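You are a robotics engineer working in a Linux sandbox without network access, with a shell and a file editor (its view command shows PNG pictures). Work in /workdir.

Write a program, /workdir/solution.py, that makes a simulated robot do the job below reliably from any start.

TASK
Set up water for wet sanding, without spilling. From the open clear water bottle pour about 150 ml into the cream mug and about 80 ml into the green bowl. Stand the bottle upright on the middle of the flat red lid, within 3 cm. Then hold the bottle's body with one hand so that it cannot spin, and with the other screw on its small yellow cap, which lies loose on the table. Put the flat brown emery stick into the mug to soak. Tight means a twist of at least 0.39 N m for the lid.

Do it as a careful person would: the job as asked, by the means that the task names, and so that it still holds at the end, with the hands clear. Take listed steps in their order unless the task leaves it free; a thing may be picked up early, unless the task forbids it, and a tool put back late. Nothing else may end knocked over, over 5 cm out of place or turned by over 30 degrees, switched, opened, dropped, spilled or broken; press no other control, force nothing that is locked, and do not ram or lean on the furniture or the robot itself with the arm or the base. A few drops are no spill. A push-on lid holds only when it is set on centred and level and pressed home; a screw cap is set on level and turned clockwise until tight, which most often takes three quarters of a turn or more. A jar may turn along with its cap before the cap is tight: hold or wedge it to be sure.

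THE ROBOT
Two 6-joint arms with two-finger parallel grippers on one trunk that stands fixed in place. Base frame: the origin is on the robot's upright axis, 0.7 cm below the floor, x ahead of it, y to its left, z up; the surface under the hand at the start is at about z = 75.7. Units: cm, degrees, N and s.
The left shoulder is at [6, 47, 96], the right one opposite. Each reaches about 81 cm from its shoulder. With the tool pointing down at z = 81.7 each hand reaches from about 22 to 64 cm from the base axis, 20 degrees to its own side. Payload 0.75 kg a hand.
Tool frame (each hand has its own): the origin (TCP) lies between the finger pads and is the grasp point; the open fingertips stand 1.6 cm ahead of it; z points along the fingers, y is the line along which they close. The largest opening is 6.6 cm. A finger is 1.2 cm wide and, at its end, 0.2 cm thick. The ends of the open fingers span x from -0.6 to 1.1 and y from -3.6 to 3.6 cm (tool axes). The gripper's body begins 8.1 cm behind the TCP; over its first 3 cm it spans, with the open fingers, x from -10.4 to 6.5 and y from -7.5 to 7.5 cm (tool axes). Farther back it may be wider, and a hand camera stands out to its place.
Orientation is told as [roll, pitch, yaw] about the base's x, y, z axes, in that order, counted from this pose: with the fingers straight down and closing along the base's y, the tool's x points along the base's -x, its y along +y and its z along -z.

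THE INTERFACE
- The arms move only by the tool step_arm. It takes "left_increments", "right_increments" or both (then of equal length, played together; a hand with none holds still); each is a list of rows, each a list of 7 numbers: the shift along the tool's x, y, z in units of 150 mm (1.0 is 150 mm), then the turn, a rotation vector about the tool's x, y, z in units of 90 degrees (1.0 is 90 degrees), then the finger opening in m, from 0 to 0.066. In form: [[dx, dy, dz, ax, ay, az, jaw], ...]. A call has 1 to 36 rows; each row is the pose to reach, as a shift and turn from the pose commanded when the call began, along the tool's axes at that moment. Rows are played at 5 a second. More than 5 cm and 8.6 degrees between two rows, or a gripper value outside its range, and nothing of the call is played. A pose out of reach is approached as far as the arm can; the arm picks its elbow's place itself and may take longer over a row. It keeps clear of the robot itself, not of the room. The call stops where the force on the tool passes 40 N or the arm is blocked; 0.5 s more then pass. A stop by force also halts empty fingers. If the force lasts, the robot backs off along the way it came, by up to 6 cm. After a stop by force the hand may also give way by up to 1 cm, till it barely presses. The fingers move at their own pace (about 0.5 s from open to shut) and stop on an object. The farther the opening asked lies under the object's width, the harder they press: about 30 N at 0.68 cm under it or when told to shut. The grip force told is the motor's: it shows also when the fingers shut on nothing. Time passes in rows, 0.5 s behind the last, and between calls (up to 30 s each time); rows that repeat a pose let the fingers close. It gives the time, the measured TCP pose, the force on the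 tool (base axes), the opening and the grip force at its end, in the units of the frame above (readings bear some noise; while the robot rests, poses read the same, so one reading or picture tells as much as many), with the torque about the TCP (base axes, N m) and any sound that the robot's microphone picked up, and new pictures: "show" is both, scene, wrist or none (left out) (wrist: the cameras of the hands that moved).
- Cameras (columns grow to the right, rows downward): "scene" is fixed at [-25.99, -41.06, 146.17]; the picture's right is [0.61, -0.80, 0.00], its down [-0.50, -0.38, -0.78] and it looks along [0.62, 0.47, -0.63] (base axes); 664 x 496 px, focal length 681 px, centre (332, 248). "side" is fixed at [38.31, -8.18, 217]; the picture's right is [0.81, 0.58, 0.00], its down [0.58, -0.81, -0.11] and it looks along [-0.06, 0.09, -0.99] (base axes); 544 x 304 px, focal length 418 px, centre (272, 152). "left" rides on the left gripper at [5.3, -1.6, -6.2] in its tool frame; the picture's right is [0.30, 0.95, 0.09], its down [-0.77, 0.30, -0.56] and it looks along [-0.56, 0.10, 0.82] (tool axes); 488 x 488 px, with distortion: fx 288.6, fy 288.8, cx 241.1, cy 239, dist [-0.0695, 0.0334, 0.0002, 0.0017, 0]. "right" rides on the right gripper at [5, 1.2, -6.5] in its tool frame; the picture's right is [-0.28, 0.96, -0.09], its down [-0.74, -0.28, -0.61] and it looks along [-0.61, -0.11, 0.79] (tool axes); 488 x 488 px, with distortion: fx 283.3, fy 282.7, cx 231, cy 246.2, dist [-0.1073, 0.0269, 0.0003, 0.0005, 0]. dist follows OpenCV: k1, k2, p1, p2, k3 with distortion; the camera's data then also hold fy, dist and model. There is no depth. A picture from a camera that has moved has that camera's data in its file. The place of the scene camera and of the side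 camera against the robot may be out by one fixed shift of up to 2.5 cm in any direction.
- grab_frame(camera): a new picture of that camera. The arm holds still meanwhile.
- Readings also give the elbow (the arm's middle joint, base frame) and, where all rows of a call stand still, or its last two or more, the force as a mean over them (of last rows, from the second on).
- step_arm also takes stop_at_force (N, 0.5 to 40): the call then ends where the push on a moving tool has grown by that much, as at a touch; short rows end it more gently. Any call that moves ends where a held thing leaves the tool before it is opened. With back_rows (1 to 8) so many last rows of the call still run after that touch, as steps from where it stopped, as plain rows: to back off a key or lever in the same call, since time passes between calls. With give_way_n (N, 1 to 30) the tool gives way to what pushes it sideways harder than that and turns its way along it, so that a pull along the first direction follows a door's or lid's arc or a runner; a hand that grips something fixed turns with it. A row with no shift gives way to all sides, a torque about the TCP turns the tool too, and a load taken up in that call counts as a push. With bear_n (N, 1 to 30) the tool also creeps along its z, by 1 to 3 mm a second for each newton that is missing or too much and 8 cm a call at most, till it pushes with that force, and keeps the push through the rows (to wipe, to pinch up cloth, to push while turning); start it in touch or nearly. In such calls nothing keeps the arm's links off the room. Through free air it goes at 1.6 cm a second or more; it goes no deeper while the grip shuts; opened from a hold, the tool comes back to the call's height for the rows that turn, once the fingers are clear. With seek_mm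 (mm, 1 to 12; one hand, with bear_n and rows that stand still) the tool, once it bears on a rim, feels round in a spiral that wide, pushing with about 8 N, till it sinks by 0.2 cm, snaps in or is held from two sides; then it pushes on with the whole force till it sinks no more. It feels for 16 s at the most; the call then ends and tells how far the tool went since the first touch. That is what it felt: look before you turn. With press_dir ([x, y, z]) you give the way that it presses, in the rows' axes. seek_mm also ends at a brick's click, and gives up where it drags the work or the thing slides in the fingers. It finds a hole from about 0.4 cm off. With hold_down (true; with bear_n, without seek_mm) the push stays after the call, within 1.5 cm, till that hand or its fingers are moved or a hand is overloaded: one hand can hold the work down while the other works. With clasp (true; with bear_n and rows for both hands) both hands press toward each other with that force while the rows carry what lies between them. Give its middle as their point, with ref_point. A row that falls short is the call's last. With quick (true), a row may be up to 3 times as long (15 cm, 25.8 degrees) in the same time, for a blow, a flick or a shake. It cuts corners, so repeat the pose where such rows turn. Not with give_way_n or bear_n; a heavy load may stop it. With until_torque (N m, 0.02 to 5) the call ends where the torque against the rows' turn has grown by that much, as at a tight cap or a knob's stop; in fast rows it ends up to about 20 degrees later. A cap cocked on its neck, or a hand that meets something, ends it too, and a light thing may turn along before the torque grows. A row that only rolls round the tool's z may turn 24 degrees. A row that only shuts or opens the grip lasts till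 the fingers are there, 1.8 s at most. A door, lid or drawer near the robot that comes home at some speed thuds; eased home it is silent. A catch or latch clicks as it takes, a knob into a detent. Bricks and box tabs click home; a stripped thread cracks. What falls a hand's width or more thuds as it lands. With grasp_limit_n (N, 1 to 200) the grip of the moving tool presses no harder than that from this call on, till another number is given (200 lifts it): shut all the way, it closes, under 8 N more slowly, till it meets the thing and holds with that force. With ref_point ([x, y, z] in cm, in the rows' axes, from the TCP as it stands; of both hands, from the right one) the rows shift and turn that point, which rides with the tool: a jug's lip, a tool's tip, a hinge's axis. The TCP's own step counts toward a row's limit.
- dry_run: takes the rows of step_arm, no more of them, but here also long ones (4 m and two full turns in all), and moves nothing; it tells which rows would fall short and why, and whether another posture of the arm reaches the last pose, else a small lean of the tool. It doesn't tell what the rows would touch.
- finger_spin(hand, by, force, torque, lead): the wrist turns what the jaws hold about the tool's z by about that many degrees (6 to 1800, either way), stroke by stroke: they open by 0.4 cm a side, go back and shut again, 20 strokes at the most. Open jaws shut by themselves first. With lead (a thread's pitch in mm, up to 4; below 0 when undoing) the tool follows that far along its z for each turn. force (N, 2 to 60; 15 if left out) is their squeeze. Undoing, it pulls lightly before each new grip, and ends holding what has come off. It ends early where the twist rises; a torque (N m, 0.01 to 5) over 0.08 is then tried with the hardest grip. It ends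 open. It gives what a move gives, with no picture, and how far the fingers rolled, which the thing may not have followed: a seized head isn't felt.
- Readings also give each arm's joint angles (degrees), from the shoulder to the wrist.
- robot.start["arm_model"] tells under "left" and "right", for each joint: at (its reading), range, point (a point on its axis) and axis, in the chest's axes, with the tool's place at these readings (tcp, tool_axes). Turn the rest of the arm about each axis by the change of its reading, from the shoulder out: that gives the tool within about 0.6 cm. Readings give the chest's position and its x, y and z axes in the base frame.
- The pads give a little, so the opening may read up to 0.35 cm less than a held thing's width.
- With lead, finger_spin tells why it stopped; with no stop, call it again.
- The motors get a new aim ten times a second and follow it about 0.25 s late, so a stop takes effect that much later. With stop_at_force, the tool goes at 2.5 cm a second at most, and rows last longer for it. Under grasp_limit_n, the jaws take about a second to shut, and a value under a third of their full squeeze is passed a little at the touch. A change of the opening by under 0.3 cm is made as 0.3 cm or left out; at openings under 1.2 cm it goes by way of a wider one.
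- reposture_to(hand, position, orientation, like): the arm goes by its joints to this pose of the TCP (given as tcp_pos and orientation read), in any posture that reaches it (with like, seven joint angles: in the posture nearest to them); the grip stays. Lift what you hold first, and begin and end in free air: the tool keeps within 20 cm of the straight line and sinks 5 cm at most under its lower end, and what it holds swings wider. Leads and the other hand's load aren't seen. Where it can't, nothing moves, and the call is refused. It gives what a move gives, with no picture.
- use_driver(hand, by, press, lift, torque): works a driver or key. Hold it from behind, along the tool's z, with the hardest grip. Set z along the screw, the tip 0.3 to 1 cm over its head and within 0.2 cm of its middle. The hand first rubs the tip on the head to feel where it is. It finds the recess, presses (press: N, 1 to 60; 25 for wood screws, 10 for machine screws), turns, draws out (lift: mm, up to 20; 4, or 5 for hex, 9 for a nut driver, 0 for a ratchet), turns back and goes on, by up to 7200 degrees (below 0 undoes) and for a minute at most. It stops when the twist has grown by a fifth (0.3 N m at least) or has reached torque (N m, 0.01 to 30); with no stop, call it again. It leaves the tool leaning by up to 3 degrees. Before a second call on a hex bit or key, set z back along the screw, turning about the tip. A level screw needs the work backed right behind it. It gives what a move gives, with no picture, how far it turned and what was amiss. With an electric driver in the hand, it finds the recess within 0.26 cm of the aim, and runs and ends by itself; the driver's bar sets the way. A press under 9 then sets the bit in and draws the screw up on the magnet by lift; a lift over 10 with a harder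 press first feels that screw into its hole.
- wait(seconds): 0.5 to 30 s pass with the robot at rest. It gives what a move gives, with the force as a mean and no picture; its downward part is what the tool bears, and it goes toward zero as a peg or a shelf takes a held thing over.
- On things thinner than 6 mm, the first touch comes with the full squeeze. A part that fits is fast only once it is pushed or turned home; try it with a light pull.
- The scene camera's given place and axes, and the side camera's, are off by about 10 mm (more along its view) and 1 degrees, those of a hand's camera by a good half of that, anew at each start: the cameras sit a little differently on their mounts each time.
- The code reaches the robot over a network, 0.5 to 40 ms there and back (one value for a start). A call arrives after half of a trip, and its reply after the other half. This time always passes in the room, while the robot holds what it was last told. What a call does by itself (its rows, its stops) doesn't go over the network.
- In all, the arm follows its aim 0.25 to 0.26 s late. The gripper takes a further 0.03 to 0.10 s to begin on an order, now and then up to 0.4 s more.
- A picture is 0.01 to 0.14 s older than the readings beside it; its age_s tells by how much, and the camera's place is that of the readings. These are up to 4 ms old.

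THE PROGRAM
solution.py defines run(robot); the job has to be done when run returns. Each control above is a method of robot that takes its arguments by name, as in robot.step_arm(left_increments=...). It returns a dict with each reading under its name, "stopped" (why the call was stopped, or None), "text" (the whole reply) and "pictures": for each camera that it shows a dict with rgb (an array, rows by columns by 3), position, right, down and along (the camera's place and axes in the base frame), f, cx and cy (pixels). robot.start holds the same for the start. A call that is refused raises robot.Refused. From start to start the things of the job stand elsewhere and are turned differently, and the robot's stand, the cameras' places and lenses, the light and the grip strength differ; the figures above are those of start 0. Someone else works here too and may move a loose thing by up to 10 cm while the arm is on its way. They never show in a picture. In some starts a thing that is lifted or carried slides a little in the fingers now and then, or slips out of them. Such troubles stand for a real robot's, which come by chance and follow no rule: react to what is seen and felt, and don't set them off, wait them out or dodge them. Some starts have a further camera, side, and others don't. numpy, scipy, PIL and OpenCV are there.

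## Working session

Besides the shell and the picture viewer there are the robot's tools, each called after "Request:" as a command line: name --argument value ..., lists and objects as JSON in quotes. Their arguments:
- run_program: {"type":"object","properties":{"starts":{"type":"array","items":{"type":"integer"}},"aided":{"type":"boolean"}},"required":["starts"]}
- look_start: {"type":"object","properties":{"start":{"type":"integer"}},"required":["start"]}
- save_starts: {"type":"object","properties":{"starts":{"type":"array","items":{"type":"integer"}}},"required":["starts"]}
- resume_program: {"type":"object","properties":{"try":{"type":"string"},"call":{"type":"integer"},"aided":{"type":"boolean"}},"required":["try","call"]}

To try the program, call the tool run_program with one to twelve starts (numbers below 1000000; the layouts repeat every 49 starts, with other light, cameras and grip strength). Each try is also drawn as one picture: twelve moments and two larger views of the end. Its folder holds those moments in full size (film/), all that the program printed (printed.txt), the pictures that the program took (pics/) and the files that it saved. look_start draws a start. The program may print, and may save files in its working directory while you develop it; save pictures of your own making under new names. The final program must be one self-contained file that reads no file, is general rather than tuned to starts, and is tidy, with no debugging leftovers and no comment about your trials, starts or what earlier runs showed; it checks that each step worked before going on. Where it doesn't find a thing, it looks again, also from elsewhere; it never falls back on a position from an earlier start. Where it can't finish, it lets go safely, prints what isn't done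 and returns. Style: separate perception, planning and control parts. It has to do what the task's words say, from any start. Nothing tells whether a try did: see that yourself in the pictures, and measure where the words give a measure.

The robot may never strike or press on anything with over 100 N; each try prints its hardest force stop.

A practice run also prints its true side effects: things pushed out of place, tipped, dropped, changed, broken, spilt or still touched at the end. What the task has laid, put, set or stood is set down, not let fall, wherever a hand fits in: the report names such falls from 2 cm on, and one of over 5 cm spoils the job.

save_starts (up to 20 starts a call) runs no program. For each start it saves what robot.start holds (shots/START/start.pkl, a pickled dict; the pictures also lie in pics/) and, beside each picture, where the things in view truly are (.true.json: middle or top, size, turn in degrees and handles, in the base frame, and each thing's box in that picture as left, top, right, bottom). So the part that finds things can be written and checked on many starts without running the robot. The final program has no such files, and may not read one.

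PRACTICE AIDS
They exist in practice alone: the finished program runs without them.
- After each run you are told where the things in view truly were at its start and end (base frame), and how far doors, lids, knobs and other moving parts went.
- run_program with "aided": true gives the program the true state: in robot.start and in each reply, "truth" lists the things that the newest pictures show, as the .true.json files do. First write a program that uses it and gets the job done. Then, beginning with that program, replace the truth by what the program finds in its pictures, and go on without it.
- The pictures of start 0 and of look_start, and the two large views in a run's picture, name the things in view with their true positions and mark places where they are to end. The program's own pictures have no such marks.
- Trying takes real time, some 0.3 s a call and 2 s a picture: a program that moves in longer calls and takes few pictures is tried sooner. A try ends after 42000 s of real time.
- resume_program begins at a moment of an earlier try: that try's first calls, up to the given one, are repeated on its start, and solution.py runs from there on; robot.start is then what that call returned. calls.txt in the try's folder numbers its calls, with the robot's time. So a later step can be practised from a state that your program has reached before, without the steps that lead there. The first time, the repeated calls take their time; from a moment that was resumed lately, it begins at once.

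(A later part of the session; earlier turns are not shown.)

```bash
cd /workdir; cat src/60_moves* src/50_room*
```

```text
# ---------------------------------------------------------------- planning: grasps, views and the moves of each step

def pinch(along, pitch, roll):
    """A grip by the fingertips, whose lowest corner stays just over the table."""
    axes = tool_axes(180, pitch, roll)
    height = 0.05 + 0.55 * np.sin(np.radians(pitch)) + 0.7 * abs(np.cos(np.radians(pitch)))
    return pose([along, 0, height] - 1.1 * axes[:, 2], axes)


GRIPS = {"bottle": [pose(10 * EZ, tool_axes(0, pitch)) for pitch in (15, 24)],
         "cap": [pinch(0, pitch, 180) for pitch in (45, 56, 70, 90, 110, 128)],
         "stick": [pinch(*choice) for choice in itertools.product((5.5, 3), (42, 55, 72, 90, 108, 128), (0, 180))]}
STEADYING_GRIPS = [pose(9 * EZ, tool_axes(0, pitch)) for pitch in (0, 7, 14, 20)]
SCREWING_GRIP = shifted(pinch(0, 90, 180), 0.1 * EZ)
STROKE = 60
WIDTHS = {"bottle": 5.8, "cap": 2.9, "stick": 1.7}
OPENINGS = {"bottle": OPEN, "cap": 4.6, "stick": 3.6}
YAWS = np.arange(0, 360, 10)

# The lip's way as the bottle tips: tilt, distance short of the vessel's middle, height over the table.
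LIP_WAYS = {"mug": np.array([[52, 3.5, 18.4], [64, 1.2, 14.2], [72, 0.5, 12.0], [82, 0.5, 11.4], [95, 0.5, 11.5]]),
            "bowl": np.array([[58, 4.0, 16.6], [70, 2.5, 12.2], [80, 1.0, 8.2], [88, 1.0, 7.6], [101, 1.0, 7.4]])}


def way_to_grip(name, grip):
    """Three poses of the tool in the thing's frame: to look from, to go in from, and the grip itself.

    The open fingers barely span the bottle, so they come down over its shoulder, which centres it.
    """
    if name == "bottle":
        return shifted(grip, [[-6, 0, 17 - grip[2, 3]], [0, 0, 17 - grip[2, 3]], [0, 0, 0]])
    return grip @ pose(np.outer([-9, -3, 0], EZ))


def plan_approach(limb, name, grips, stands, costs=0.0):
    """How the hand gets to a thing, or away from it, with the best of some stands and grips (costs: stands by grips)."""
    yaws = np.zeros(1) if SHAPES[name].long else YAWS
    ways = spun(EZ, yaws)[:, None] @ np.array([way_to_grip(name, grip) for grip in grips])[:, None]
    tools = np.array(stands)[:, None, None, None] @ ways
    costs = np.broadcast_to(np.asarray(costs)[..., None], tools.shape[:3]).ravel()
    bare = limb.supposing(opening=OPENINGS[name], cargo=NO_BALLS)
    return choose(bare, Room(limb.world, [name]), tools.reshape(-1, 3, 4, 4), costs)


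def after_grasp(limb, name, grip, joints):
    return limb.supposing(joints=joints, opening=WIDTHS[name]).hold(name, grip)


def plan_grasp(limb, name, use):
    """The approach that best serves a use of the thing; the plan's index tells its grip."""
    plans = []
    for index, grip in enumerate(GRIPS[name]):
        plan = plan_approach(limb.supposing(load=name), name, [grip], [limb.world.stand(name)])
        if plan.side:
            cost = plan.cost + use(after_grasp(limb, name, grip, plan.joints[0])).cost
            plans.append(plan._replace(cost=cost, index=index))
    return cheapest(plans)


def use_costs(limb, name, use):
    """What a use of a thing would cost this arm in each of the grips."""
    return np.array([use(after_grasp(limb, name, grip, PARKED * [1, 1, 1, 1, -1, 1])).cost for grip in GRIPS[name]])


def free_stands(world, name):
    """Stands on bare cloth for a thing, as near to both shoulders as can be."""
    room = Room(world, [name])
    yaws = np.arange(0, 360, 30) if SHAPES[name].long else np.zeros(1)
    stands = pose(world.free_spots[:, None], turn(EZ, yaws))
    length = BLOCKS[name][0] * np.outer(np.linspace(-1, 1, 9), EX)
    points = carry(stands, length)
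    gaps = np.minimum(room.gaps(points), room.clutter_gaps(points)).min(axis=2) - sum(BLOCKS[name][1:3])
    reach = np.max([norm(world.free_spots - arm.shoulder, axis=1) for arm in world.kinematics.values()], axis=0)
    chosen = []
    for i in np.argsort(reach - 2 * np.minimum(gaps.max(axis=1), 4)):
        if gaps[i].max() > 2 and all(norm(world.free_spots[i] - world.free_spots[k]) > 3.5 for k in chosen):
            chosen.append(i)
    return stands[chosen[:24]][gaps[chosen[:24]] > 2]


def relay(takers, name, use, stands):
    """A use for whoever has the thing: to set it on a stand from which a taker can pick it up for the real use."""
    later = [use_costs(taker, name, use) for taker in takers]
    costs = [[min(plan_approach(taker.supposing(load=name), name, GRIPS[name], [stand], cost).cost
                  for taker, cost in zip(takers, later))] for stand in stands]
    return lambda limb: plan_approach(limb, name, [limb.grip], stands, costs) if costs else Plan()


def plan_taking(limbs, name, use):
    """The grasp that serves a use, or else one from which the thing can be set down and gripped anew."""
    plan = cheapest(plan_grasp(limb, name, use) for limb in limbs)
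    if plan.side:
        return plan
    passing = relay(limbs, name, use, free_stands(limbs[0].world, name))
    return cheapest(plan_grasp(limb, name, passing) for limb in limbs)


def plan_view(limb, target, distances, elevations, other=None, subject=None, unlike=()):
    """A posture in which the hand camera sees a point, different from some earlier postures."""
    world = limb.world
    distance, azimuth, elevation, roll = combinations(distances, YAWS[::2], elevations, YAWS[::4])
    axes = tool_axes(azimuth, elevation, roll)
    aim = [0.55 * MIRROR[limb.side], -0.55, 1] if limb.load == "bottle" else [0, -0.3, 1]
    eyes = pose(target - axes[..., 2] * distance[:, None], axes)
    tools = eyes @ inv(world.mount(limb.side) @ pose(axes=turn_onto(EZ, aim)))
    sight = np.linspace(eyes[:, :3, 3], target + EZ, 14, axis=1)[:, 1:]
    carried = [arm.load for arm in (limb, other) if arm]
    costs = 15 * ramp(Room(world, carried + [subject], other).gaps(sight).min(axis=1), 2.5, 0) * bool(subject)
    costs = costs + 0.15 * (distance - distances[0]) + 0.1 * np.abs(elevation - elevations[0])
    for joints in unlike:
        apart = small_vector(inv(world.tool(limb.side, joints)) @ tools)
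        costs = costs + 6 * np.exp(-norm(apart[:, :3], axis=1) / 15) + 6 * np.exp(-norm(apart[:, 3:], axis=1) / 50)
    if limb.load == "bottle":
        costs = np.where((tools @ inv(limb.grip))[:, 2, 2] > 0.55, costs, np.inf)
    return choose(limb, Room(world, carried, other), tools[:, None], costs)


def tipped_bottle(world, vessel, toward, spin, tilts):
    """Frames of the bottle as it tips toward an azimuth over a vessel; `spin` turns it about its own axis."""
    way = LIP_WAYS[vessel]
    short, height = (np.interp(tilts, way[:, 0], way[:, k]) for k in (1, 2))
    lips = pose(np.stack([-short, 0 * short, height], axis=-1), turn(EY, tilts))
    return (pose(world.foot(vessel), turn(EZ, toward)) @ lips
            @ pose([-LIP_RADIUS, 0, -BOTTLE_HEIGHT], turn(EZ, spin)))


POUR_CHOICES = combinations(YAWS, [spin for spin in range(-110, 111, 10) if abs(spin) > 20])


def plan_pour(vessel, limb):
    toward, spin = POUR_CHOICES
    tools = tipped_bottle(limb.world, vessel, toward[:, None], spin[:, None], LIP_WAYS[vessel][:, 0]) @ limb.grip
    return choose(limb, Room(limb.world, ["bottle"]), tools, 2 * ramp(abs(spin), 80, 30))


def plan_watching(limb, vessel, pourer):
    """A view into a vessel, past the other arm in all its pouring postures."""
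    mouth = limb.world.foot(vessel) + BLOCKS[vessel][3] * EZ
    return plan_view(limb, mouth, (22, 26, 31, 37, 44, 52, 62), (56, 62, 50, 44, 39), pourer, vessel)


def plan_standing(limb):
    """The bottle goes on the lid's middle, a little toward the nearer arm if that is far off."""
    lid = limb.world.stand("lid")
    near = min((carry(inv(lid), arm.shoulder) * [1, 1, 0] for arm in limb.world.kinematics.values()), key=norm)
    stand = lid @ pose(unit(near) * [2.2, 0.5, 0] * ramp(norm(near), 49, 54) + LID_HEIGHT * EZ)
    return plan_approach(limb, "bottle", [limb.grip], [stand])


def plan_capping(limb, other=None):
    """The hand looks at the neck from beside it, leaning back to spare its reach, and ends level on it.

    Its camera centres the cap best from straight above. If the other hand holds the bottle, a stroke of screwing follows.
    """
    neck = limb.world.foot("bottle") + CAP_SEAT * EZ
    back = unit((limb.kinematics.shoulder - neck) * [1, 1, 0])
    way = pose(neck + np.outer([3.4, 2, 0], EZ), turn(np.cross(EZ, back), np.array([9, 2, 0])))
    tools = way @ spun(EZ, YAWS)[:, None] @ shifted(limb.grip, np.outer([4, 0, 0], EX))
    if other:
        tools = np.concatenate([tools, tools[:, 2:] @ spun(EZ, np.array([0.5, 1.1]) * STROKE)], axis=1)
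    slant = angle_between((limb.grip @ limb.world.mount(limb.side))[:3, 3], EZ)
    room = Room(limb.world, ["cap", "bottle"], other)
    return choose(limb.supposing(opening=OPENINGS["cap"]), room, tools, (slant / 25) ** 2)


def plan_screwing(limb, holder):
    return plan_capping(limb.supposing(grip=SCREWING_GRIP), holder)


def plan_steadying(limb, other):
    """How one hand holds the standing bottle, counting what it costs the other to turn the cap."""
    plans = [plan_approach(limb, "bottle", [grip], [limb.world.stand("bottle")]) for grip in STEADYING_GRIPS]
    return cheapest(plan._replace(cost=plan.cost + plan_screwing(other, limb.supposing(joints=plan.joints[2])).cost)
                    for plan in plans if plan.side)


def plan_soaking(limb):
    """The stick goes into the mug with its abrasive end first, leaning nearly as it will rest; the hand draws back."""
    yaw, lean = combinations(YAWS, [-26, -20, -14, 14, 20, 26])
    ends = np.array([[0.3, 0, 13.0], [0.6, 0, 7.0], [1.8, 0, 1.5]]) * np.c_[np.sign(lean), lean * 0, lean**0][:, None]
    sticks = pose(ends, turn(EY, -90 - lean)[:, None]) @ pose([8, 0, -0.5])
    tools = pose(limb.world.foot("mug"), turn(EZ, yaw))[:, None] @ sticks @ limb.grip
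    tools = np.concatenate([tools, tools[:, 2:] @ pose(-4 * EZ)], axis=1)
    bare = limb.supposing(opening=OPENINGS["stick"], cargo=NO_BALLS)
    return choose(bare, Room(limb.world, ["stick"]), tools, 0.15 * abs(abs(lean) - 23))


# ---------------------------------------------------------------- planning: postures and routes

OPEN = 6.6
PARKED = np.array([10.0, -35.0, 115.0, 0.0, 70.0, 0.0])

# Balls (x, y, z, radius) that cover the hand, in the tool's frame, and what it carries, in that thing's frame.
FINGER_BALLS = np.array([[0, 0.2, 1.0, 0.55], [0, 0.45, -0.3, 1.0], [0, 0.9, -2.3, 1.7], [0, 1.3, -5.6, 2.8]])
HAND_BALLS = np.array([[0, 5.6, -9.3, 2.6], [0, -5.6, -9.3, 2.6], [0, 0, -11.6, 3.6], [0, 0, -15.5, 3.4],
                       [0, 0, -20, 3.6], [-4.5, 0, -12.5, 2.6], [-8, 0, -11, 3.2], [5.2, 0, -7.3, 2.6]])
NO_BALLS = np.zeros((0, 4))
LOAD_BALLS = {"bottle": np.array([[0, 0, 2.8, 3.5], [0, 0, 8, 3.3], [0, 0, 13, 3.3], [0, 0, 17, 2.0]]),
              "stick": np.array([[x, 0, 0.5, 0.9] for x in np.linspace(-7.2, 7.2, 7)])}

Plan = namedtuple("Plan", "cost side index tools joints", defaults=(np.inf, None, None, None, None))


def cheapest(plans):
    return min([Plan(), *plans], key=lambda plan: plan.cost)


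class Limb:
    """An arm's shape and state. `grip` is the tool's pose in the frame of the thing held, which is `load`."""

    def __init__(self, side, world):
        self.side, self.world, self.kinematics = side, world, world.kinematics[side]
        self.joints, self.opening = PARKED, OPEN
        self.hold(None, None)

    def hold(self, name, grip):
        self.load, self.grip, self.cargo = name, grip, NO_BALLS
        if name in LOAD_BALLS:
            self.cargo = np.c_[carry(inv(grip), LOAD_BALLS[name][:, :3]), LOAD_BALLS[name][:, 3]]
        return self

    def supposing(self, **state):
        limb = copy.copy(self)
        vars(limb).update(state)
        return limb

    @property
    def tool(self):
        return self.world.tool(self.side, self.joints)

    @property
    def held(self):
        """The frame at the foot of the thing held."""
        return self.tool @ inv(self.grip)

    @property
    def bend(self):
        return 1 if self.joints[4] > 0 else -1

    def solve(self, tools, bend):
        offsets, base, slack = self.world.arm_errors(self.side)
        return self.kinematics.inverse(inv(base) @ tools @ inv(slack), bend) - offsets

    def balls(self, joints):
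        """Centres and radii of the balls that cover the arm, and the tool's pose."""
        offsets, base, slack = self.world.arm_errors(self.side)
        elbow, wrist, tool = self.kinematics.links(joints + offsets)
        tool = base @ tool @ slack
        finger = FINGER_BALLS + [0, self.opening / 2, 0, 0]
        hand = np.vstack([finger, finger * [1, -1, 1, 1], HAND_BALLS, self.cargo])
        links = [elbow + (end - elbow) * part for end, parts in
                 ((wrist, (0.2, 0.4, 0.6, 0.8)), (self.kinematics.shoulder, (0, 0.22, 0.44))) for part in parts]
        centres = np.concatenate([carry(tool, hand[:, :3]), np.stack(links, axis=-2)], axis=-2)
        return centres, np.r_[hand[:, 3], [3.8] * 4, [4.5] * 3], tool

    def strain(self, joints):
        """How awkward postures are: near a joint's limit, stretched out or folded up."""
        margin, elbow = self.kinematics.margin(joints), joints[..., 2]
        cost = 2 * ramp(margin, 15, 3) + 9 * ramp(elbow, 75, 25) ** 2 + 2 * ramp(elbow, 145, 165)
        return np.where((margin > 3) & (elbow > 25), cost, np.inf)


class Room:
    """What an arm has to keep clear of: table, bench, things, clutter and, if given, the other arm."""

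    def __init__(self, world, ignore=(), other=None):
        self.world = world
        self.blocks = [(world.stand(name), *BLOCKS[name]) for name in world.places if name not in ignore]
        if "mug" in world.handles:
            self.blocks.append((world.stand("mug") @ pose(EX * 5.8), 1.2, 0, 0.9, 8.6))
        self.blocks += [(pose(), BENCH_EDGE, 61, 0, BENCH_TOP), (pose(EX * -20), 0, 0, 8, 200)]
        self.blocks += [(pose(arm.shoulder), 0, 0, 7, 3) for arm in world.kinematics.values()]
        for sign in (1, -1):
            unseen = max([64] + [sign * world.foot(name)[1] + 28 for name in world.places])
            self.blocks.append((pose(sign * (unseen + 50) * EY), 200, 50, 0, 200))
        centres, radii, _ = other.balls(other.joints) if other else np.zeros((3, 0))
        self.other = list(zip(centres.reshape(-1, 3), itertools.cycle(radii)))

    def gaps(self, points):
        """Distance from points to what stands on the table or beside it."""
        gaps = np.full(points.shape[:-1], np.inf)
        for stand, *footprint, height in self.blocks:
            level, over = footprint_gap(points, stand, *footprint), points[..., 2] - stand[2, 3] - height
            gaps = np.minimum(gaps, np.hypot(np.maximum(level, 0), np.maximum(over, 0)))
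        for centre, radius in self.other:
            gaps = np.minimum(gaps, norm(points - centre, axis=-1) - radius - 1.5)
        return gaps

    def clutter_gaps(self, points):
        gaps, cells = np.full(points.shape[:-1], np.inf), np.moveaxis(points[..., :2] - GRID[0, 0], -1, 0)
        for distances, height in self.world.clutter or ():
            level = ndimage.map_coordinates(distances, cells, order=1, cval=99.0)
            gaps = np.minimum(gaps, np.hypot(level, np.maximum(points[..., 2] - self.world.table_height - height, 0)))
        return gaps

    def rate(self, limb, joints):
        """For each posture: the least clearance, a cost for being close to things, and the tool's pose."""
        centres, radii, tool = limb.balls(joints)
        floor = self.world.table_height + (0 if self.world.clutter else BOTTLE_HEIGHT + 3)
        gaps = np.minimum(self.gaps(centres), centres[..., 2] - floor) - radii
        crowding = np.exp(-np.maximum(np.minimum(gaps, self.clutter_gaps(centres) - radii + 0.5), 0)).sum(axis=-1)
        return gaps.min(axis=-1), crowding, tool


def choose(limb, room, tools, costs=0.0):
    """The best of many short paths of the tool (paths by poses), which have costs of their own.

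    With the open bottle the wrist can neither flip nor unwind, so it keeps to one range of postures.
    """
    bends = [-1] if limb.load == "bottle" else [-1, 1]
    joints = np.concatenate([limb.solve(tools, bend) for bend in bends])
    costs = np.tile(np.broadcast_to(costs, len(tools)), len(bends))
    if limb.load == "bottle":
        costs = np.where(np.abs(joints[:, 0, 3] + joints[:, 0, 5]) < 150, costs, np.inf)
    swing = np.abs(np.diff(joints, axis=1)).max(axis=(1, 2), initial=0)
    awkward = limb.strain(joints) + 3 * ramp(np.abs(joints[..., 4]), 28, 5) ** 2
    costs = costs + awkward.max(axis=1) + (swing / 60) ** 4 + np.abs(joints[:, 0] - limb.joints).max(axis=1) / 300
    order = [i for i in np.argsort(costs) if costs[i] < 40]
    best = Plan()
    for first in range(0, len(order), 100):
        some = order[first:first + 100]
        if costs[some[0]] > best.cost:
            break
        clearance, crowding, _ = room.rate(limb, joints[some])
        totals = np.where(clearance.min(axis=1) > 0, costs[some] + 2 * crowding.max(axis=1), np.inf)
        i = some[totals.argmin()]
        best = cheapest([best, Plan(totals.min(), limb.side, i % len(tools), tools[i % len(tools)], joints[i])])
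    return best


def waypoints(limb, goal, scattered):
    """Postures that a route may pass: above its ends, drawn back from them, and some scattered around those."""
    ends, nodes = np.array([limb.joints, goal]), []
    tools = limb.world.tool(limb.side, ends)
    if limb.load == "bottle":
        tools = [pose(tool[:3, 3], turn_onto((tool @ inv(limb.grip))[:3, 2], EZ) @ tool[:3, :3]) for tool in tools]
    between = np.concatenate([tools[:1], straight(*tools, 15, 50)])
    for bend in set(np.sign(ends[:, 4])):
        nodes += list(limb.solve(shifted(between[:, None], np.outer([4, 10, 18], EZ)), bend).reshape(-1, 6))
    for end, wrist in itertools.product(ends, ends[:, 3:]):
        nodes += [np.r_[end[0], drawn, wrist] for drawn in (end[1:3] + [-25, 15], (-35, 115), (-15, 140))]
    nodes = np.array(nodes)[limb.kinematics.margin(np.array(nodes)) > 2]
    dice = np.random.default_rng(scattered)
    around = np.vstack([dice.choice(ends, scattered), dice.choice(nodes, scattered)])
    around = around + dice.normal(size=around.shape) * [8, 10, 14, 25, 20, 25]
    return np.vstack([ends, nodes, around[limb.kinematics.margin(around) > 2]])


def route(limb, room, goal):
    """Corners of a clear way through joint space, on which the bottle tips no further than at its ends."""
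    ends = np.array([limb.joints, goal])

    def rate(joints):
        clearance, crowding, tool = room.rate(limb, joints)
        lean = 1 - (tool @ inv(limb.grip))[:, 2, 2] if limb.load == "bottle" else 0 * crowding
        return clearance, crowding, lean

    def tolls(joints, margin):
        clearance, crowding, lean = rate(joints)
        from_ends = np.abs(joints[:, None] - ends)[..., :3].max(axis=2)
        needed = np.minimum((end_clearance - 0.3 + 0.05 * margin * from_ends).min(axis=1), margin)
        return np.where((clearance < needed) | (lean > max(0.2, *end_lean + 0.02)), np.inf, 15 * crowding + 8 * lean)

    end_clearance, _, end_lean = rate(ends)
    for scattered, margin in ((0, 1.8), (25, 1.4), (60, 0.7)):
        nodes = waypoints(limb, goal, scattered)
        corners = shortest_way(nodes[tolls(nodes, margin) < np.inf], partial(tolls, margin=margin))
        if corners is not None:
            return corners
    raise Failed(f"no clear way for the {limb.side} arm")


def shortest_way(nodes, tolls):
    """The cheapest way from the first posture to the second; a piece's tolls are reckoned once it looks good."""
    lengths = np.abs((nodes[:, None] - nodes) * [1, 1, 1, 0.5, 0.5, 0.4]).max(axis=2)
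    costs, checked = lengths + 8.0, set()
    while len(checked) < 1500:
        total, after = dijkstra(costs, indices=1, return_predecessors=True)
        if np.isinf(total[0]):
            break
        way = [0]
        while way[-1] != 1:
            way.append(after[way[-1]])
        edges = {tuple(sorted(edge)) for edge in zip(way, way[1:])} - checked
        if not edges:
            return nodes[way]
        checked |= edges
        for a, b in edges:
            joints = np.linspace(nodes[a], nodes[b], int(lengths[a, b] / 1.5) + 2)
            costs[a, b] = costs[b, a] = costs[a, b] + tolls(joints).sum()
    return None
```

```bash
cd /workdir; cat src/30_world*; cat dev/harness.py dev/mk.sh dev/mq.sh dev/f6.py
```

```text
# ---------------------------------------------------------------- perception: the world from many pictures

GRID = np.dstack(np.mgrid[10:100, -105:105]).astype(float)


class Mark:
    """One resting place of a thing: x, y, height of its foot over the table, and yaw."""

    def __init__(self, name, where):
        self.name, self.where, self.sightings = name, np.array(where, float), []
        self.expected = self.where.copy()


class World:
    """Where the things are, found together with the errors of the cameras and of the arms' readings."""

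    SOURCES = ("left", "right", "scene", "side")
    # Likely errors of a source: joint offsets, pose of the arm's base, pose of the camera on its mount.
    ARM_ERRORS = [0.8, 0.8, 0.8, 2.5, 2.5, 2.5, 0.4, 0.4, 0.3, 0.35, 0.35, 0.01, 0.6, 0.6, 0.8, 0.7, 0.7, 0.7]
    FIXED_ERRORS = [1e-3] * 12 + [2.0, 2.0, 2.5, 1.2, 1.2, 1.2]
    POSTURE_ERRORS = [0.08, 0.08, 0.08, 0.25, 0.25, 0.25]
    SHAPE_ERRORS = np.array([0.04, 0.04, 0.04, 0.7, 0.7, 0.5])

    def __init__(self, kinematics):
        self.kinematics = kinematics
        self.mounts, self.cloths = {}, {}
        self.errors = np.zeros((len(self.SOURCES), 18))
        self.table = np.array([[NOMINAL_TABLE]])
        self.marks, self.places, self.fingers = [], {}, []
        self.slack, self.newest = {}, {}
        self.shapes, self.handles = dict(SHAPES), {}
        self.free_spots = self.clutter = None

    @property
    def table_height(self):
        return self.table[0, 0]

    def tool(self, side, joints):
        """The tool's true pose at these joint readings."""
        offsets, base, slack = self.arm_errors(side)
        return base @ self.kinematics[side].forward(joints + offsets) @ slack

    def arm_errors(self, side):
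        errors, shoulder = self.errors[self.SOURCES.index(side)], self.kinematics[side].shoulder
        slack = self.slack.get(self.newest.get(side), np.zeros(6))
        return errors[:6], pose(shoulder) @ small_pose(errors[6:12]) @ pose(-shoulder), small_pose(slack)

    def mount(self, source):
        return self.mounts[source] @ small_pose(self.errors[self.SOURCES.index(source), 12:])

    def holders(self, pictures, slack):
        """The pose of what carries the camera, for each of the pictures."""
        frames = np.tile(np.eye(4), (len(pictures), 1, 1))
        for side, arm in self.kinematics.items():
            own = [i for i, picture in enumerate(pictures) if picture.source == side]
            if own:
                offsets, base, _ = self.arm_errors(side)
                frames[own] = base @ arm.forward([pictures[i].joints + offsets for i in own]) @ small_pose(slack[own])
        return frames

    def develop(self, source, data, readings):
        """Turn a camera's reply into a picture that knows its pose and what its fingers hide."""
        picture = Picture(source, data, readings, self.cloths.get(source))
        holder = read_tool(readings, source) if source in MIRROR else np.eye(4)
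        self.mounts.setdefault(source, inv(holder) @ picture.frame)
        self.newest[source] = picture
        holder = self.holders([picture], np.zeros((1, 6)))[0]
        picture.frame = holder @ self.mount(source)
        if source in MIRROR:
            if not self.cloths:
                sighting = Sighting(picture, Fingers(picture.jaw), holder, 36)
                if sighting.fit > 0.6:
                    self.fingers.append(sighting)
                    holder = sighting.frame
            for sign in (1, -1):
                picture.hide(carry(holder, (FINGER_CORNERS + EY * picture.jaw / 2) * [1, sign, 1]))
        return picture

    def foot(self, name):
        x, y, height, _ = self.places[name].where
        return np.array([x, y, self.table_height + height])

    def frame(self, name):
        return pose(self.foot(name) + self.shapes[name].lift * EZ, turn(EZ, self.places[name].where[3]))

    def stand(self, name):
        """The frame at a thing's foot, with x toward its handle."""
        return pose(self.foot(name), turn(EZ, self.handles.get(name, self.places[name].where[3])))

    def put(self, name, x, y, height=0.0, yaw=0.0):
        """Begin a new resting place, which pictures have yet to pin down."""
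        self.places[name] = Mark(name, [x, y, height, yaw if SHAPES[name].long else 0.0])
        self.marks.append(self.places[name])

    def supposing(self, name, *where):
        """A world for planning, in which one thing stands elsewhere."""
        world = copy.copy(self)
        world.places, world.marks = dict(self.places), []
        world.put(name, *where)
        return world

    def track(self, name, pictures, tolerance):
        """Sightings of a thing at the place where it is believed to be."""
        shape, guess, found = self.shapes[name], self.frame(name), []
        for picture in pictures:
            if picture.shows(picture.project(carry(guess, shape.points))).mean() > 0.35:
                found.append(Sighting(picture, shape, guess, picture.pixels_for(tolerance, guess)))
        return [s for s in found if s.good and s.distance(guess[:3, 3]) < tolerance]

    def discover(self, name, pictures, tolerance, within):
        """The best set of sightings, one to a picture, that agree on a place."""
        last = self.foot(name) if name in self.places else np.zeros(3)
        found = [s for picture in pictures for s in search(picture, name, self.table_height, last, within)]
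        found = sorted((s for s in found if not self.explained(s)), key=lambda s: s.cover)
        groups = [list({s.picture: s for s in found if s.distance(seed.place[:3, 3]) < tolerance}.values())
                  for seed in found]
        return max(groups, key=support, default=[])

    def explained(self, sighting):
        """Whether another thing was sighted better at the same spot of the same picture."""
        ray = sighting.in_camera[:3, 3]
        return any(other.picture is sighting.picture and other.shape is not sighting.shape
                   and other.cover > sighting.cover - 0.1 and angle_between(ray, other.in_camera[:3, 3]) < 1
                   for mark in self.places.values() for other in mark.sightings)

    def observe(self, name, pictures, tolerance=1.2, needed=1.0, within=np.inf):
        """Add what the pictures show of a thing, which may have been moved, and return those sightings."""
        found = self.track(name, pictures, tolerance) if name in self.places else []
        if support(found) < needed:
            elsewhere = self.discover(name, pictures, tolerance, within)
            if support(elsewhere) >= needed:
                found, best = elsewhere, max(elsewhere, key=lambda s: s.cover).place
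                self.put(name, *best[:2, 3], yaw=heading(best[:3, 0]))
        if found:
            mark = self.places[name]
            mark.sightings = [s for s in mark.sightings if s.picture not in pictures] + found
        return found

    def find_handle(self, name, pictures):
        """Note the direction of the mug's handle, or of the stick's bare wooden end."""
        shape, frame = SHAPES[name], self.frame(name)
        turns = np.arange(0, 360, 180 if shape.long else 10)
        votes = np.zeros(len(turns))
        for sighting in self.places[name].sightings:
            picture = sighting.picture
            if picture in pictures:
                pixels = picture.project(carry(frame @ pose(axes=turn(EZ, turns)), shape.handle))
                tint = picture.tint(shape.seed).copy()
                if shape.hollow:
                    body = cv2.convexHull(picture.project(carry(frame, shape.points)).astype(np.int32))
                    cv2.fillConvexPoly(tint, body, 0.3)
                votes += ((np.minimum(sample(tint, pixels), 0.8) - 0.3) * picture.shows(pixels)).sum(axis=1)
        self.handles[name] = self.places[name].where[3] + turns[votes.argmax()]

    def adjust(self, rounds=3):
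        """Robust least squares over all sightings so far."""
        marks = [mark for mark in self.marks if mark.sightings]
        sightings = [s for mark in marks for s in mark.sightings] + self.fingers
        if not marks:
            return
        pictures = list(dict.fromkeys(s.picture for s in sightings))
        view = np.array([pictures.index(s.picture) for s in sightings])
        source = np.array([self.SOURCES.index(s.picture.source) for s in sightings])
        owner = np.array([i for i, mark in enumerate(marks) for _ in mark.sightings] + [0] * len(self.fingers))
        things = len(sightings) - len(self.fingers)
        lifts = np.outer([s.shape.lift for s in sightings[:things]], EZ)
        where, expected = np.array([m.where for m in marks]), np.array([m.expected for m in marks])
        slack = np.array([self.slack.get(picture, np.zeros(6)) for picture in pictures])
        yaws = np.array([heading(s.place[:3, 0]) for s in sightings[:things]])
        flips = 180 * np.round((yaws - where[owner[:things], 3]) / 180)
        seen = inv([s.in_camera for s in sightings])
        rules = np.array([s.constraint(self.SHAPE_ERRORS) for s in sightings])

        def misfits():
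            frames = self.holders(pictures, slack)[view]
            mounts = np.array([self.mount(name) if name in self.mounts else np.eye(4) for name in self.SOURCES])
            cameras, at = frames @ mounts[source], where[owner[:things]]
            frames[:things] = pose(at[:, :3] + lifts + self.table_height * EZ, turn(EZ, at[:, 3] + flips))
            return np.einsum("nij,nj->ni", rules[..., :6], small_vector(seen @ inv(cameras) @ frames)) + rules[..., 6]

        likely = [[5, 5, 0.13 if m.expected[2] > 0 else 0.03, 30 if SHAPES[m.name].long else 0.01] for m in marks]
        solve_blocks(misfits, rounds, [
            (self.errors, source, 0, [self.ARM_ERRORS] * 2 + [self.FIXED_ERRORS] * 2),
            (slack, view, 0, self.POSTURE_ERRORS),
            (where, owner, expected, likely),
            (self.table, 0 * view, NOMINAL_TABLE, 2.0)])
        for mark, values in zip(marks, where):
            mark.where = values
        self.slack = dict(zip(pictures, slack))
        self.place_cameras(pictures)

    def place_cameras(self, pictures):
        slack = np.array([self.slack.get(picture, np.zeros(6)) for picture in pictures])
        for picture, holder in zip(pictures, self.holders(pictures, slack)):
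            picture.frame = holder @ self.mount(picture.source)

    def build(self, pictures):
        """Find all things afresh: the large ones first, which correct the cameras for the small ones."""
        self.marks, self.places = [], {}
        for names, tolerance in ((("lid", "bowl"), 8.0), (("mug", "cap"), 3.0), (SHAPES, 1.5), (SHAPES, 0.8)):
            for name in names:
                self.observe(name, pictures, tolerance)
            self.adjust(6)
            self.place_cameras(pictures)

    def map_table(self, pictures):
        """Find the bare cloth among the things of the job, and the distances to the clutter around them."""
        cells, layers = np.dstack([GRID, np.full(GRID.shape[:2], self.table_height)]), []
        for picture in pictures:
            pixels = picture.project(cells)
            r, g, b = (sample(layer, pixels) for layer in picture.logarithms())
            layers.append(np.ma.masked_array([r - g, g - b, g], [~picture.shows(pixels)] * 3))
        red, yellow, bright = np.ma.median(np.ma.stack(layers), axis=0)
        odd = (abs(red) > 0.12) | (abs(yellow) > 0.055) | (bright < -0.6)
        near = np.min([footprint_gap(cells, self.stand(name), *BLOCKS[name][:3]) for name in self.places], axis=0)
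        known = (near < 4.5) | (GRID[..., 0] < BENCH_EDGE + 6)
        small = odd.filled(False) & ~known
        large = ndimage.binary_opening(ndimage.binary_fill_holes(small), np.ones((5, 5)))
        self.clutter = [(ndimage.distance_transform_edt(~mask), height) for mask, height in ((small, 1.5), (large, 6.0))]
        among = np.zeros(GRID.shape[:2], np.uint8)
        corners = np.array([(self.foot(name)[:2] - GRID[0, 0])[::-1] for name in self.places], np.int32)
        cv2.fillConvexPoly(among, cv2.convexHull(corners), 1)
        among = ndimage.distance_transform_edt(1 - among) < 3
        self.free_spots = cells[among & (self.clutter[0][0] > 4)]

    def learn_cloth(self, pictures):
        """Keep the cloth's colour in each camera, for pictures that show little of it."""
        for source in self.mounts:
            own = [picture for picture in pictures if picture.source == source]
            self.cloths[source] = np.median([unit(picture.cloth) for picture in own], axis=0)


def support(sightings):
    return sum(sighting.cover for sighting in sightings)


def solve_blocks(misfits, rounds, groups):
    """Gauss-Newton steps with outlier weights, changing the unknowns in place.

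    A group is: unknowns (blocks by entries), the block that each misfit hangs on, expected values, likely errors.
    """
    for left in range(rounds, 0, -1):
        base, columns = misfits(), []
        for values, block, _, _ in groups:
            slope = np.zeros(base.shape + values.shape)
            for k in range(values.shape[1]):
                values[:, k] += 1e-4
                slope[np.arange(len(base)), :, block, k] = (misfits() - base) * 1e4
                values[:, k] -= 1e-4
            columns.append(slope.reshape(base.shape + (-1,)))
        weights = 1 / np.sqrt(1 + (base**2).sum(axis=1, keepdims=True) / (9 * 4.0 ** max(left - 3, 0)))
        slope = (np.concatenate(columns, axis=2) * weights[..., None]).reshape(base.size, -1)
        stiffness = np.concatenate([np.broadcast_to(likely, v.shape).ravel() ** -2.0 for v, _, _, likely in groups])
        strain = np.concatenate([(values - expected).ravel() for values, _, expected, _ in groups])
        step = np.linalg.solve(slope.T @ slope + np.diag(stiffness),
                               slope.T @ (base * weights).ravel() + stiffness * strain)
        for values, _, _, _ in groups:
            values -= step[:values.size].reshape(values.shape)
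            step = step[values.size:]




# ================================================================ DEV HARNESS
import pickle,time,traceback,functools
np.set_printoptions(suppress=True,precision=2,linewidth=200)
class Spy:
    def __init__(s,robot):
        s.r=robot; s.start=robot.start; s.Refused=robot.Refused; s.log=[('start',{},robot.start)]; s.truth={}; s.stack=[]; s.upd(robot.start); s.clock=0; s.notes=[]
    def upd(s,o):
        s.clock=o.get('clock',getattr(s,'__dict__').get('clock',0))
        for t in o.get('truth') or []:
            n=t['name']
            if n=='lid': n='cap' if t['size'][0]<6 else 'lid'
            n={'water bottle':'bottle','emery stick':'stick'}.get(n,n)
            if n=='bowl' and n in s.truth and norm(np.subtract(t['centre'],s.truth[n]['centre']))>11: continue
            s.truth[n]=t
    def __getattr__(s,name):
        def f(**k):
            t=time.time(); o=getattr(s.r,name)(**k); s.log.append((name,dict(k,tag='/'.join(s.stack),real=time.time()-t),o)); s.upd(o)
            if o.get('stopped'): say('STOP',o['stopped'][:200])
            ex=[l for l in o.get('text','').split('\n') if not l.startswith(('left_','right_','clock','chest','stopped','left joints','right joints','stops so far')) and l.strip()]
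            if name!='grab_frame' and ex and not all(l.startswith(('played','all ','waited')) for l in ex): say('TEXT',name,ex)
            return o
        return f
def say(*a): print(f'[{len(SPY.log)-1} t={SPY.clock:.0f}]'+' '*len(SPY.stack),*a)
def true_foot(n):
    t=SPY.truth.get(n)
    if not t: return np.full(3,np.nan)
    c=np.array([*t['centre'][:2],t['foot_top_z'][0]])
    return c-1.9*turn(EZ,t['yaw'])@EX if n=='mug' else c
def short(v):
    if isinstance(v,Plan): return f'Plan({v.cost:.1f} {v.side} #{v.index} {v.joints[-1].round() if v.side else ""})'
    if isinstance(v,Limb): return v.side
    if isinstance(v,(str,int,bool,np.bool_)) or v is None: return str(v)
    if isinstance(v,float): return f'{v:.2f}'
    if isinstance(v,tuple): return '('+','.join(map(short,v))+')'
    if isinstance(v,np.ndarray): return str(v[:3,3].round(1) if v.shape==(4,4) else v.round(1) if v.size<7 else '#')
    return '.'
def trace(cls,name,after=None,before=True):
    g=getattr(cls,name,None)
    if g is None: return
    @functools.wraps(g)
    def f(self,*a,**k):
        d=f"{getattr(self,'side','')[:1]} {name}({', '.join(map(short,a))})"
        if before: say(d)
        SPY.stack.append(name+''.join(':'+x for x in a if isinstance(x,str))); t=time.process_time()
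        try: r=g(self,*a,**k)
        except Exception as e:
            SPY.stack.pop(); say(d,'RAISED',repr(e)[:150]); raise
        SPY.stack.pop(); t=time.process_time()-t
        if after or r is not None: say(d,'->',short(r),after(self,*a) if after else '',f'cpu {t:.1f}' if t>1 else '')
        return r
    setattr(cls,name,f)
def arm_state(a): return f"q={a.joints.round()} F={a.reading('wrist_force')} jaw={a.opening} {a.reading('finger_force')}"
def world_state(j,*a):
    W=j.world; new=list(W.newest.values()); out=[]
    for n in W.places:
        s=''.join(f'{s.picture.source[:2]}{s.cover*10:.0f}' for s in W.places[n].sightings if s.picture in new)
        out.append(f"{n} {(W.foot(n)-true_foot(n) if SPY.truth else W.foot(n)).round(1)} {s}")
    SPY.notes.append((len(SPY.log)-1,dict(errors=W.errors.copy(),table=W.table_height,places={n:m.where.copy() for n,m in W.places.items()},frames={k:p.frame.copy() for k,p in W.newest.items()},cloths=dict(W.cloths),mounts={k:W.mount(k) for k in W.mounts},grips={k:(a.load,a.grip) for k,a in j.arms.items()},tools={k:a.tool for k,a in j.arms.items()},handles=dict(W.handles))))
    if a and isinstance(a[0],Limb): out.append(f'slack {small_vector(W.arm_errors(a[0].side)[2])}')
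    return '; '.join(out)
trace(Arm,'travel',lambda s,g:f'dq={(s.joints-g).round(1)} '+arm_state(s),False)
trace(Arm,'line',lambda s,*T:f'err={s.tool[:3,3]-T[-1][:3,3]} {turn_of(s.tool[:3,:3]@T[-1][:3,:3].T).round(1)} '+arm_state(s),False)
trace(Arm,'set_jaw',lambda s,*T:arm_state(s),False)
for n_ in ('survey','glance','find'): trace(Worker,n_,world_state,n_!='glance')
for n_ in ('reach','let_go','pick_up','set_down','take','bring'): trace(Worker,n_)
for n_ in ('make_room','stand_bottle','set_cap','screw_cap','soak_stick'): trace(Job,n_)
trace(Job,'tip',lambda s,*a:' '.join(READ)+str(READ.clear() or ''),False)
READ=[]; _read=Gauge.read
def gread(s,p):
    r=_read(s,p); READ.append(f"{SPY.truth.get('bottle',{}).get('tilt','')}:{r:.0f}"); return r
Gauge.read=gread
trace(Worker,'recover')
trace(Job,'stroke',lambda s,a,*r:arm_state(a),False)
trace(Worker,'grasp',lambda s,a,n:f'grip {a.grip[:3,3]}',False)
trace(Job,'pour',lambda s,v:f'POURED {s.poured[v]:.0f}'+str(READ.clear() or ''))
def dump():
    pickle.dump(SPY.log,open('log.pkl','wb')); pickle.dump(SPY.notes,open('notes.pkl','wb'))
def save_world(j,name):
    W=copy.copy(j.world); W.marks=[]; W.fingers=[]; W.slack={}; W.newest={}; W.places={n:Mark(n,m.where) for n,m in W.places.items()}
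    pickle.dump({k:v for k,v in vars(W).items() if k not in('kinematics','places')}|{'places':{n:m.where for n,m in W.places.items()}},open(name,'wb'))
real_run=globals().get('run')
def main(robot): real_run(robot)
def run(robot):
    global SPY
    SPY=Spy(robot); t=time.time()
    try: main(SPY)
    except Exception: print(traceback.format_exc())
    dump(); print('REAL',round(time.time()-t),'CPU',round(time.process_time()),'SIM',SPY.clock); print(' '*1500+'.')
#!/bin/sh
cat /workdir/src/*.py > /workdir/dev/sol.py
[ -n "$1" ] && cat /workdir/dev/sol.py /workdir/dev/harness.py /workdir/dev/$1.py > /workdir/solution.py
exit 0
Q=1 python3 mock.py "$@" 2>&1 | grep -v '^ *$' | sed 's/<run_path>.Failed//; s/ pics [0-9]*//' | cut -c1-200

def closeups(j,arm,v):
    SPY.stack.append('closeup:'+v); seen=[]
    for el in (86,68,50,38):
        p=plan_view(arm,j.world.foot(v)+BLOCKS[v][3]*EZ,(15,18,22,28),(el,el-4),arm.other,v,seen)
        if p.side and p.cost<14:
            try: arm.travel(p.joints[0]); arm.call('wait',seconds=.7); seen.append(arm.joints); j.glance(arm,v,False)
            except Failed: pass
    SPY.stack.pop()
def main(robot):
    j=Job(robot); j.attempt(j.survey); j.attempt(j.make_room)
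    for v in ('mug','bowl'):
        a=min(j.arms.values(),key=lambda a:norm(a.kinematics.shoulder-j.world.foot(v))); a.other.park(); closeups(j,a,v)
    for v in ('mug','bowl')[::-1 if j.world.foot('mug')[1]>20 else 1]: j.attempt(partial(j.pour,v))
    j.attempt(j.stand_bottle)
    for v in ('mug','bowl'):
        a=min(j.arms.values(),key=lambda a:norm(a.kinematics.shoulder-j.world.foot(v))); a.other.park(); closeups(j,a,v)
    for s in (j.set_cap,j.screw_cap,j.stand_bottle,j.soak_stick): j.attempt(s)
    j.retire()
```

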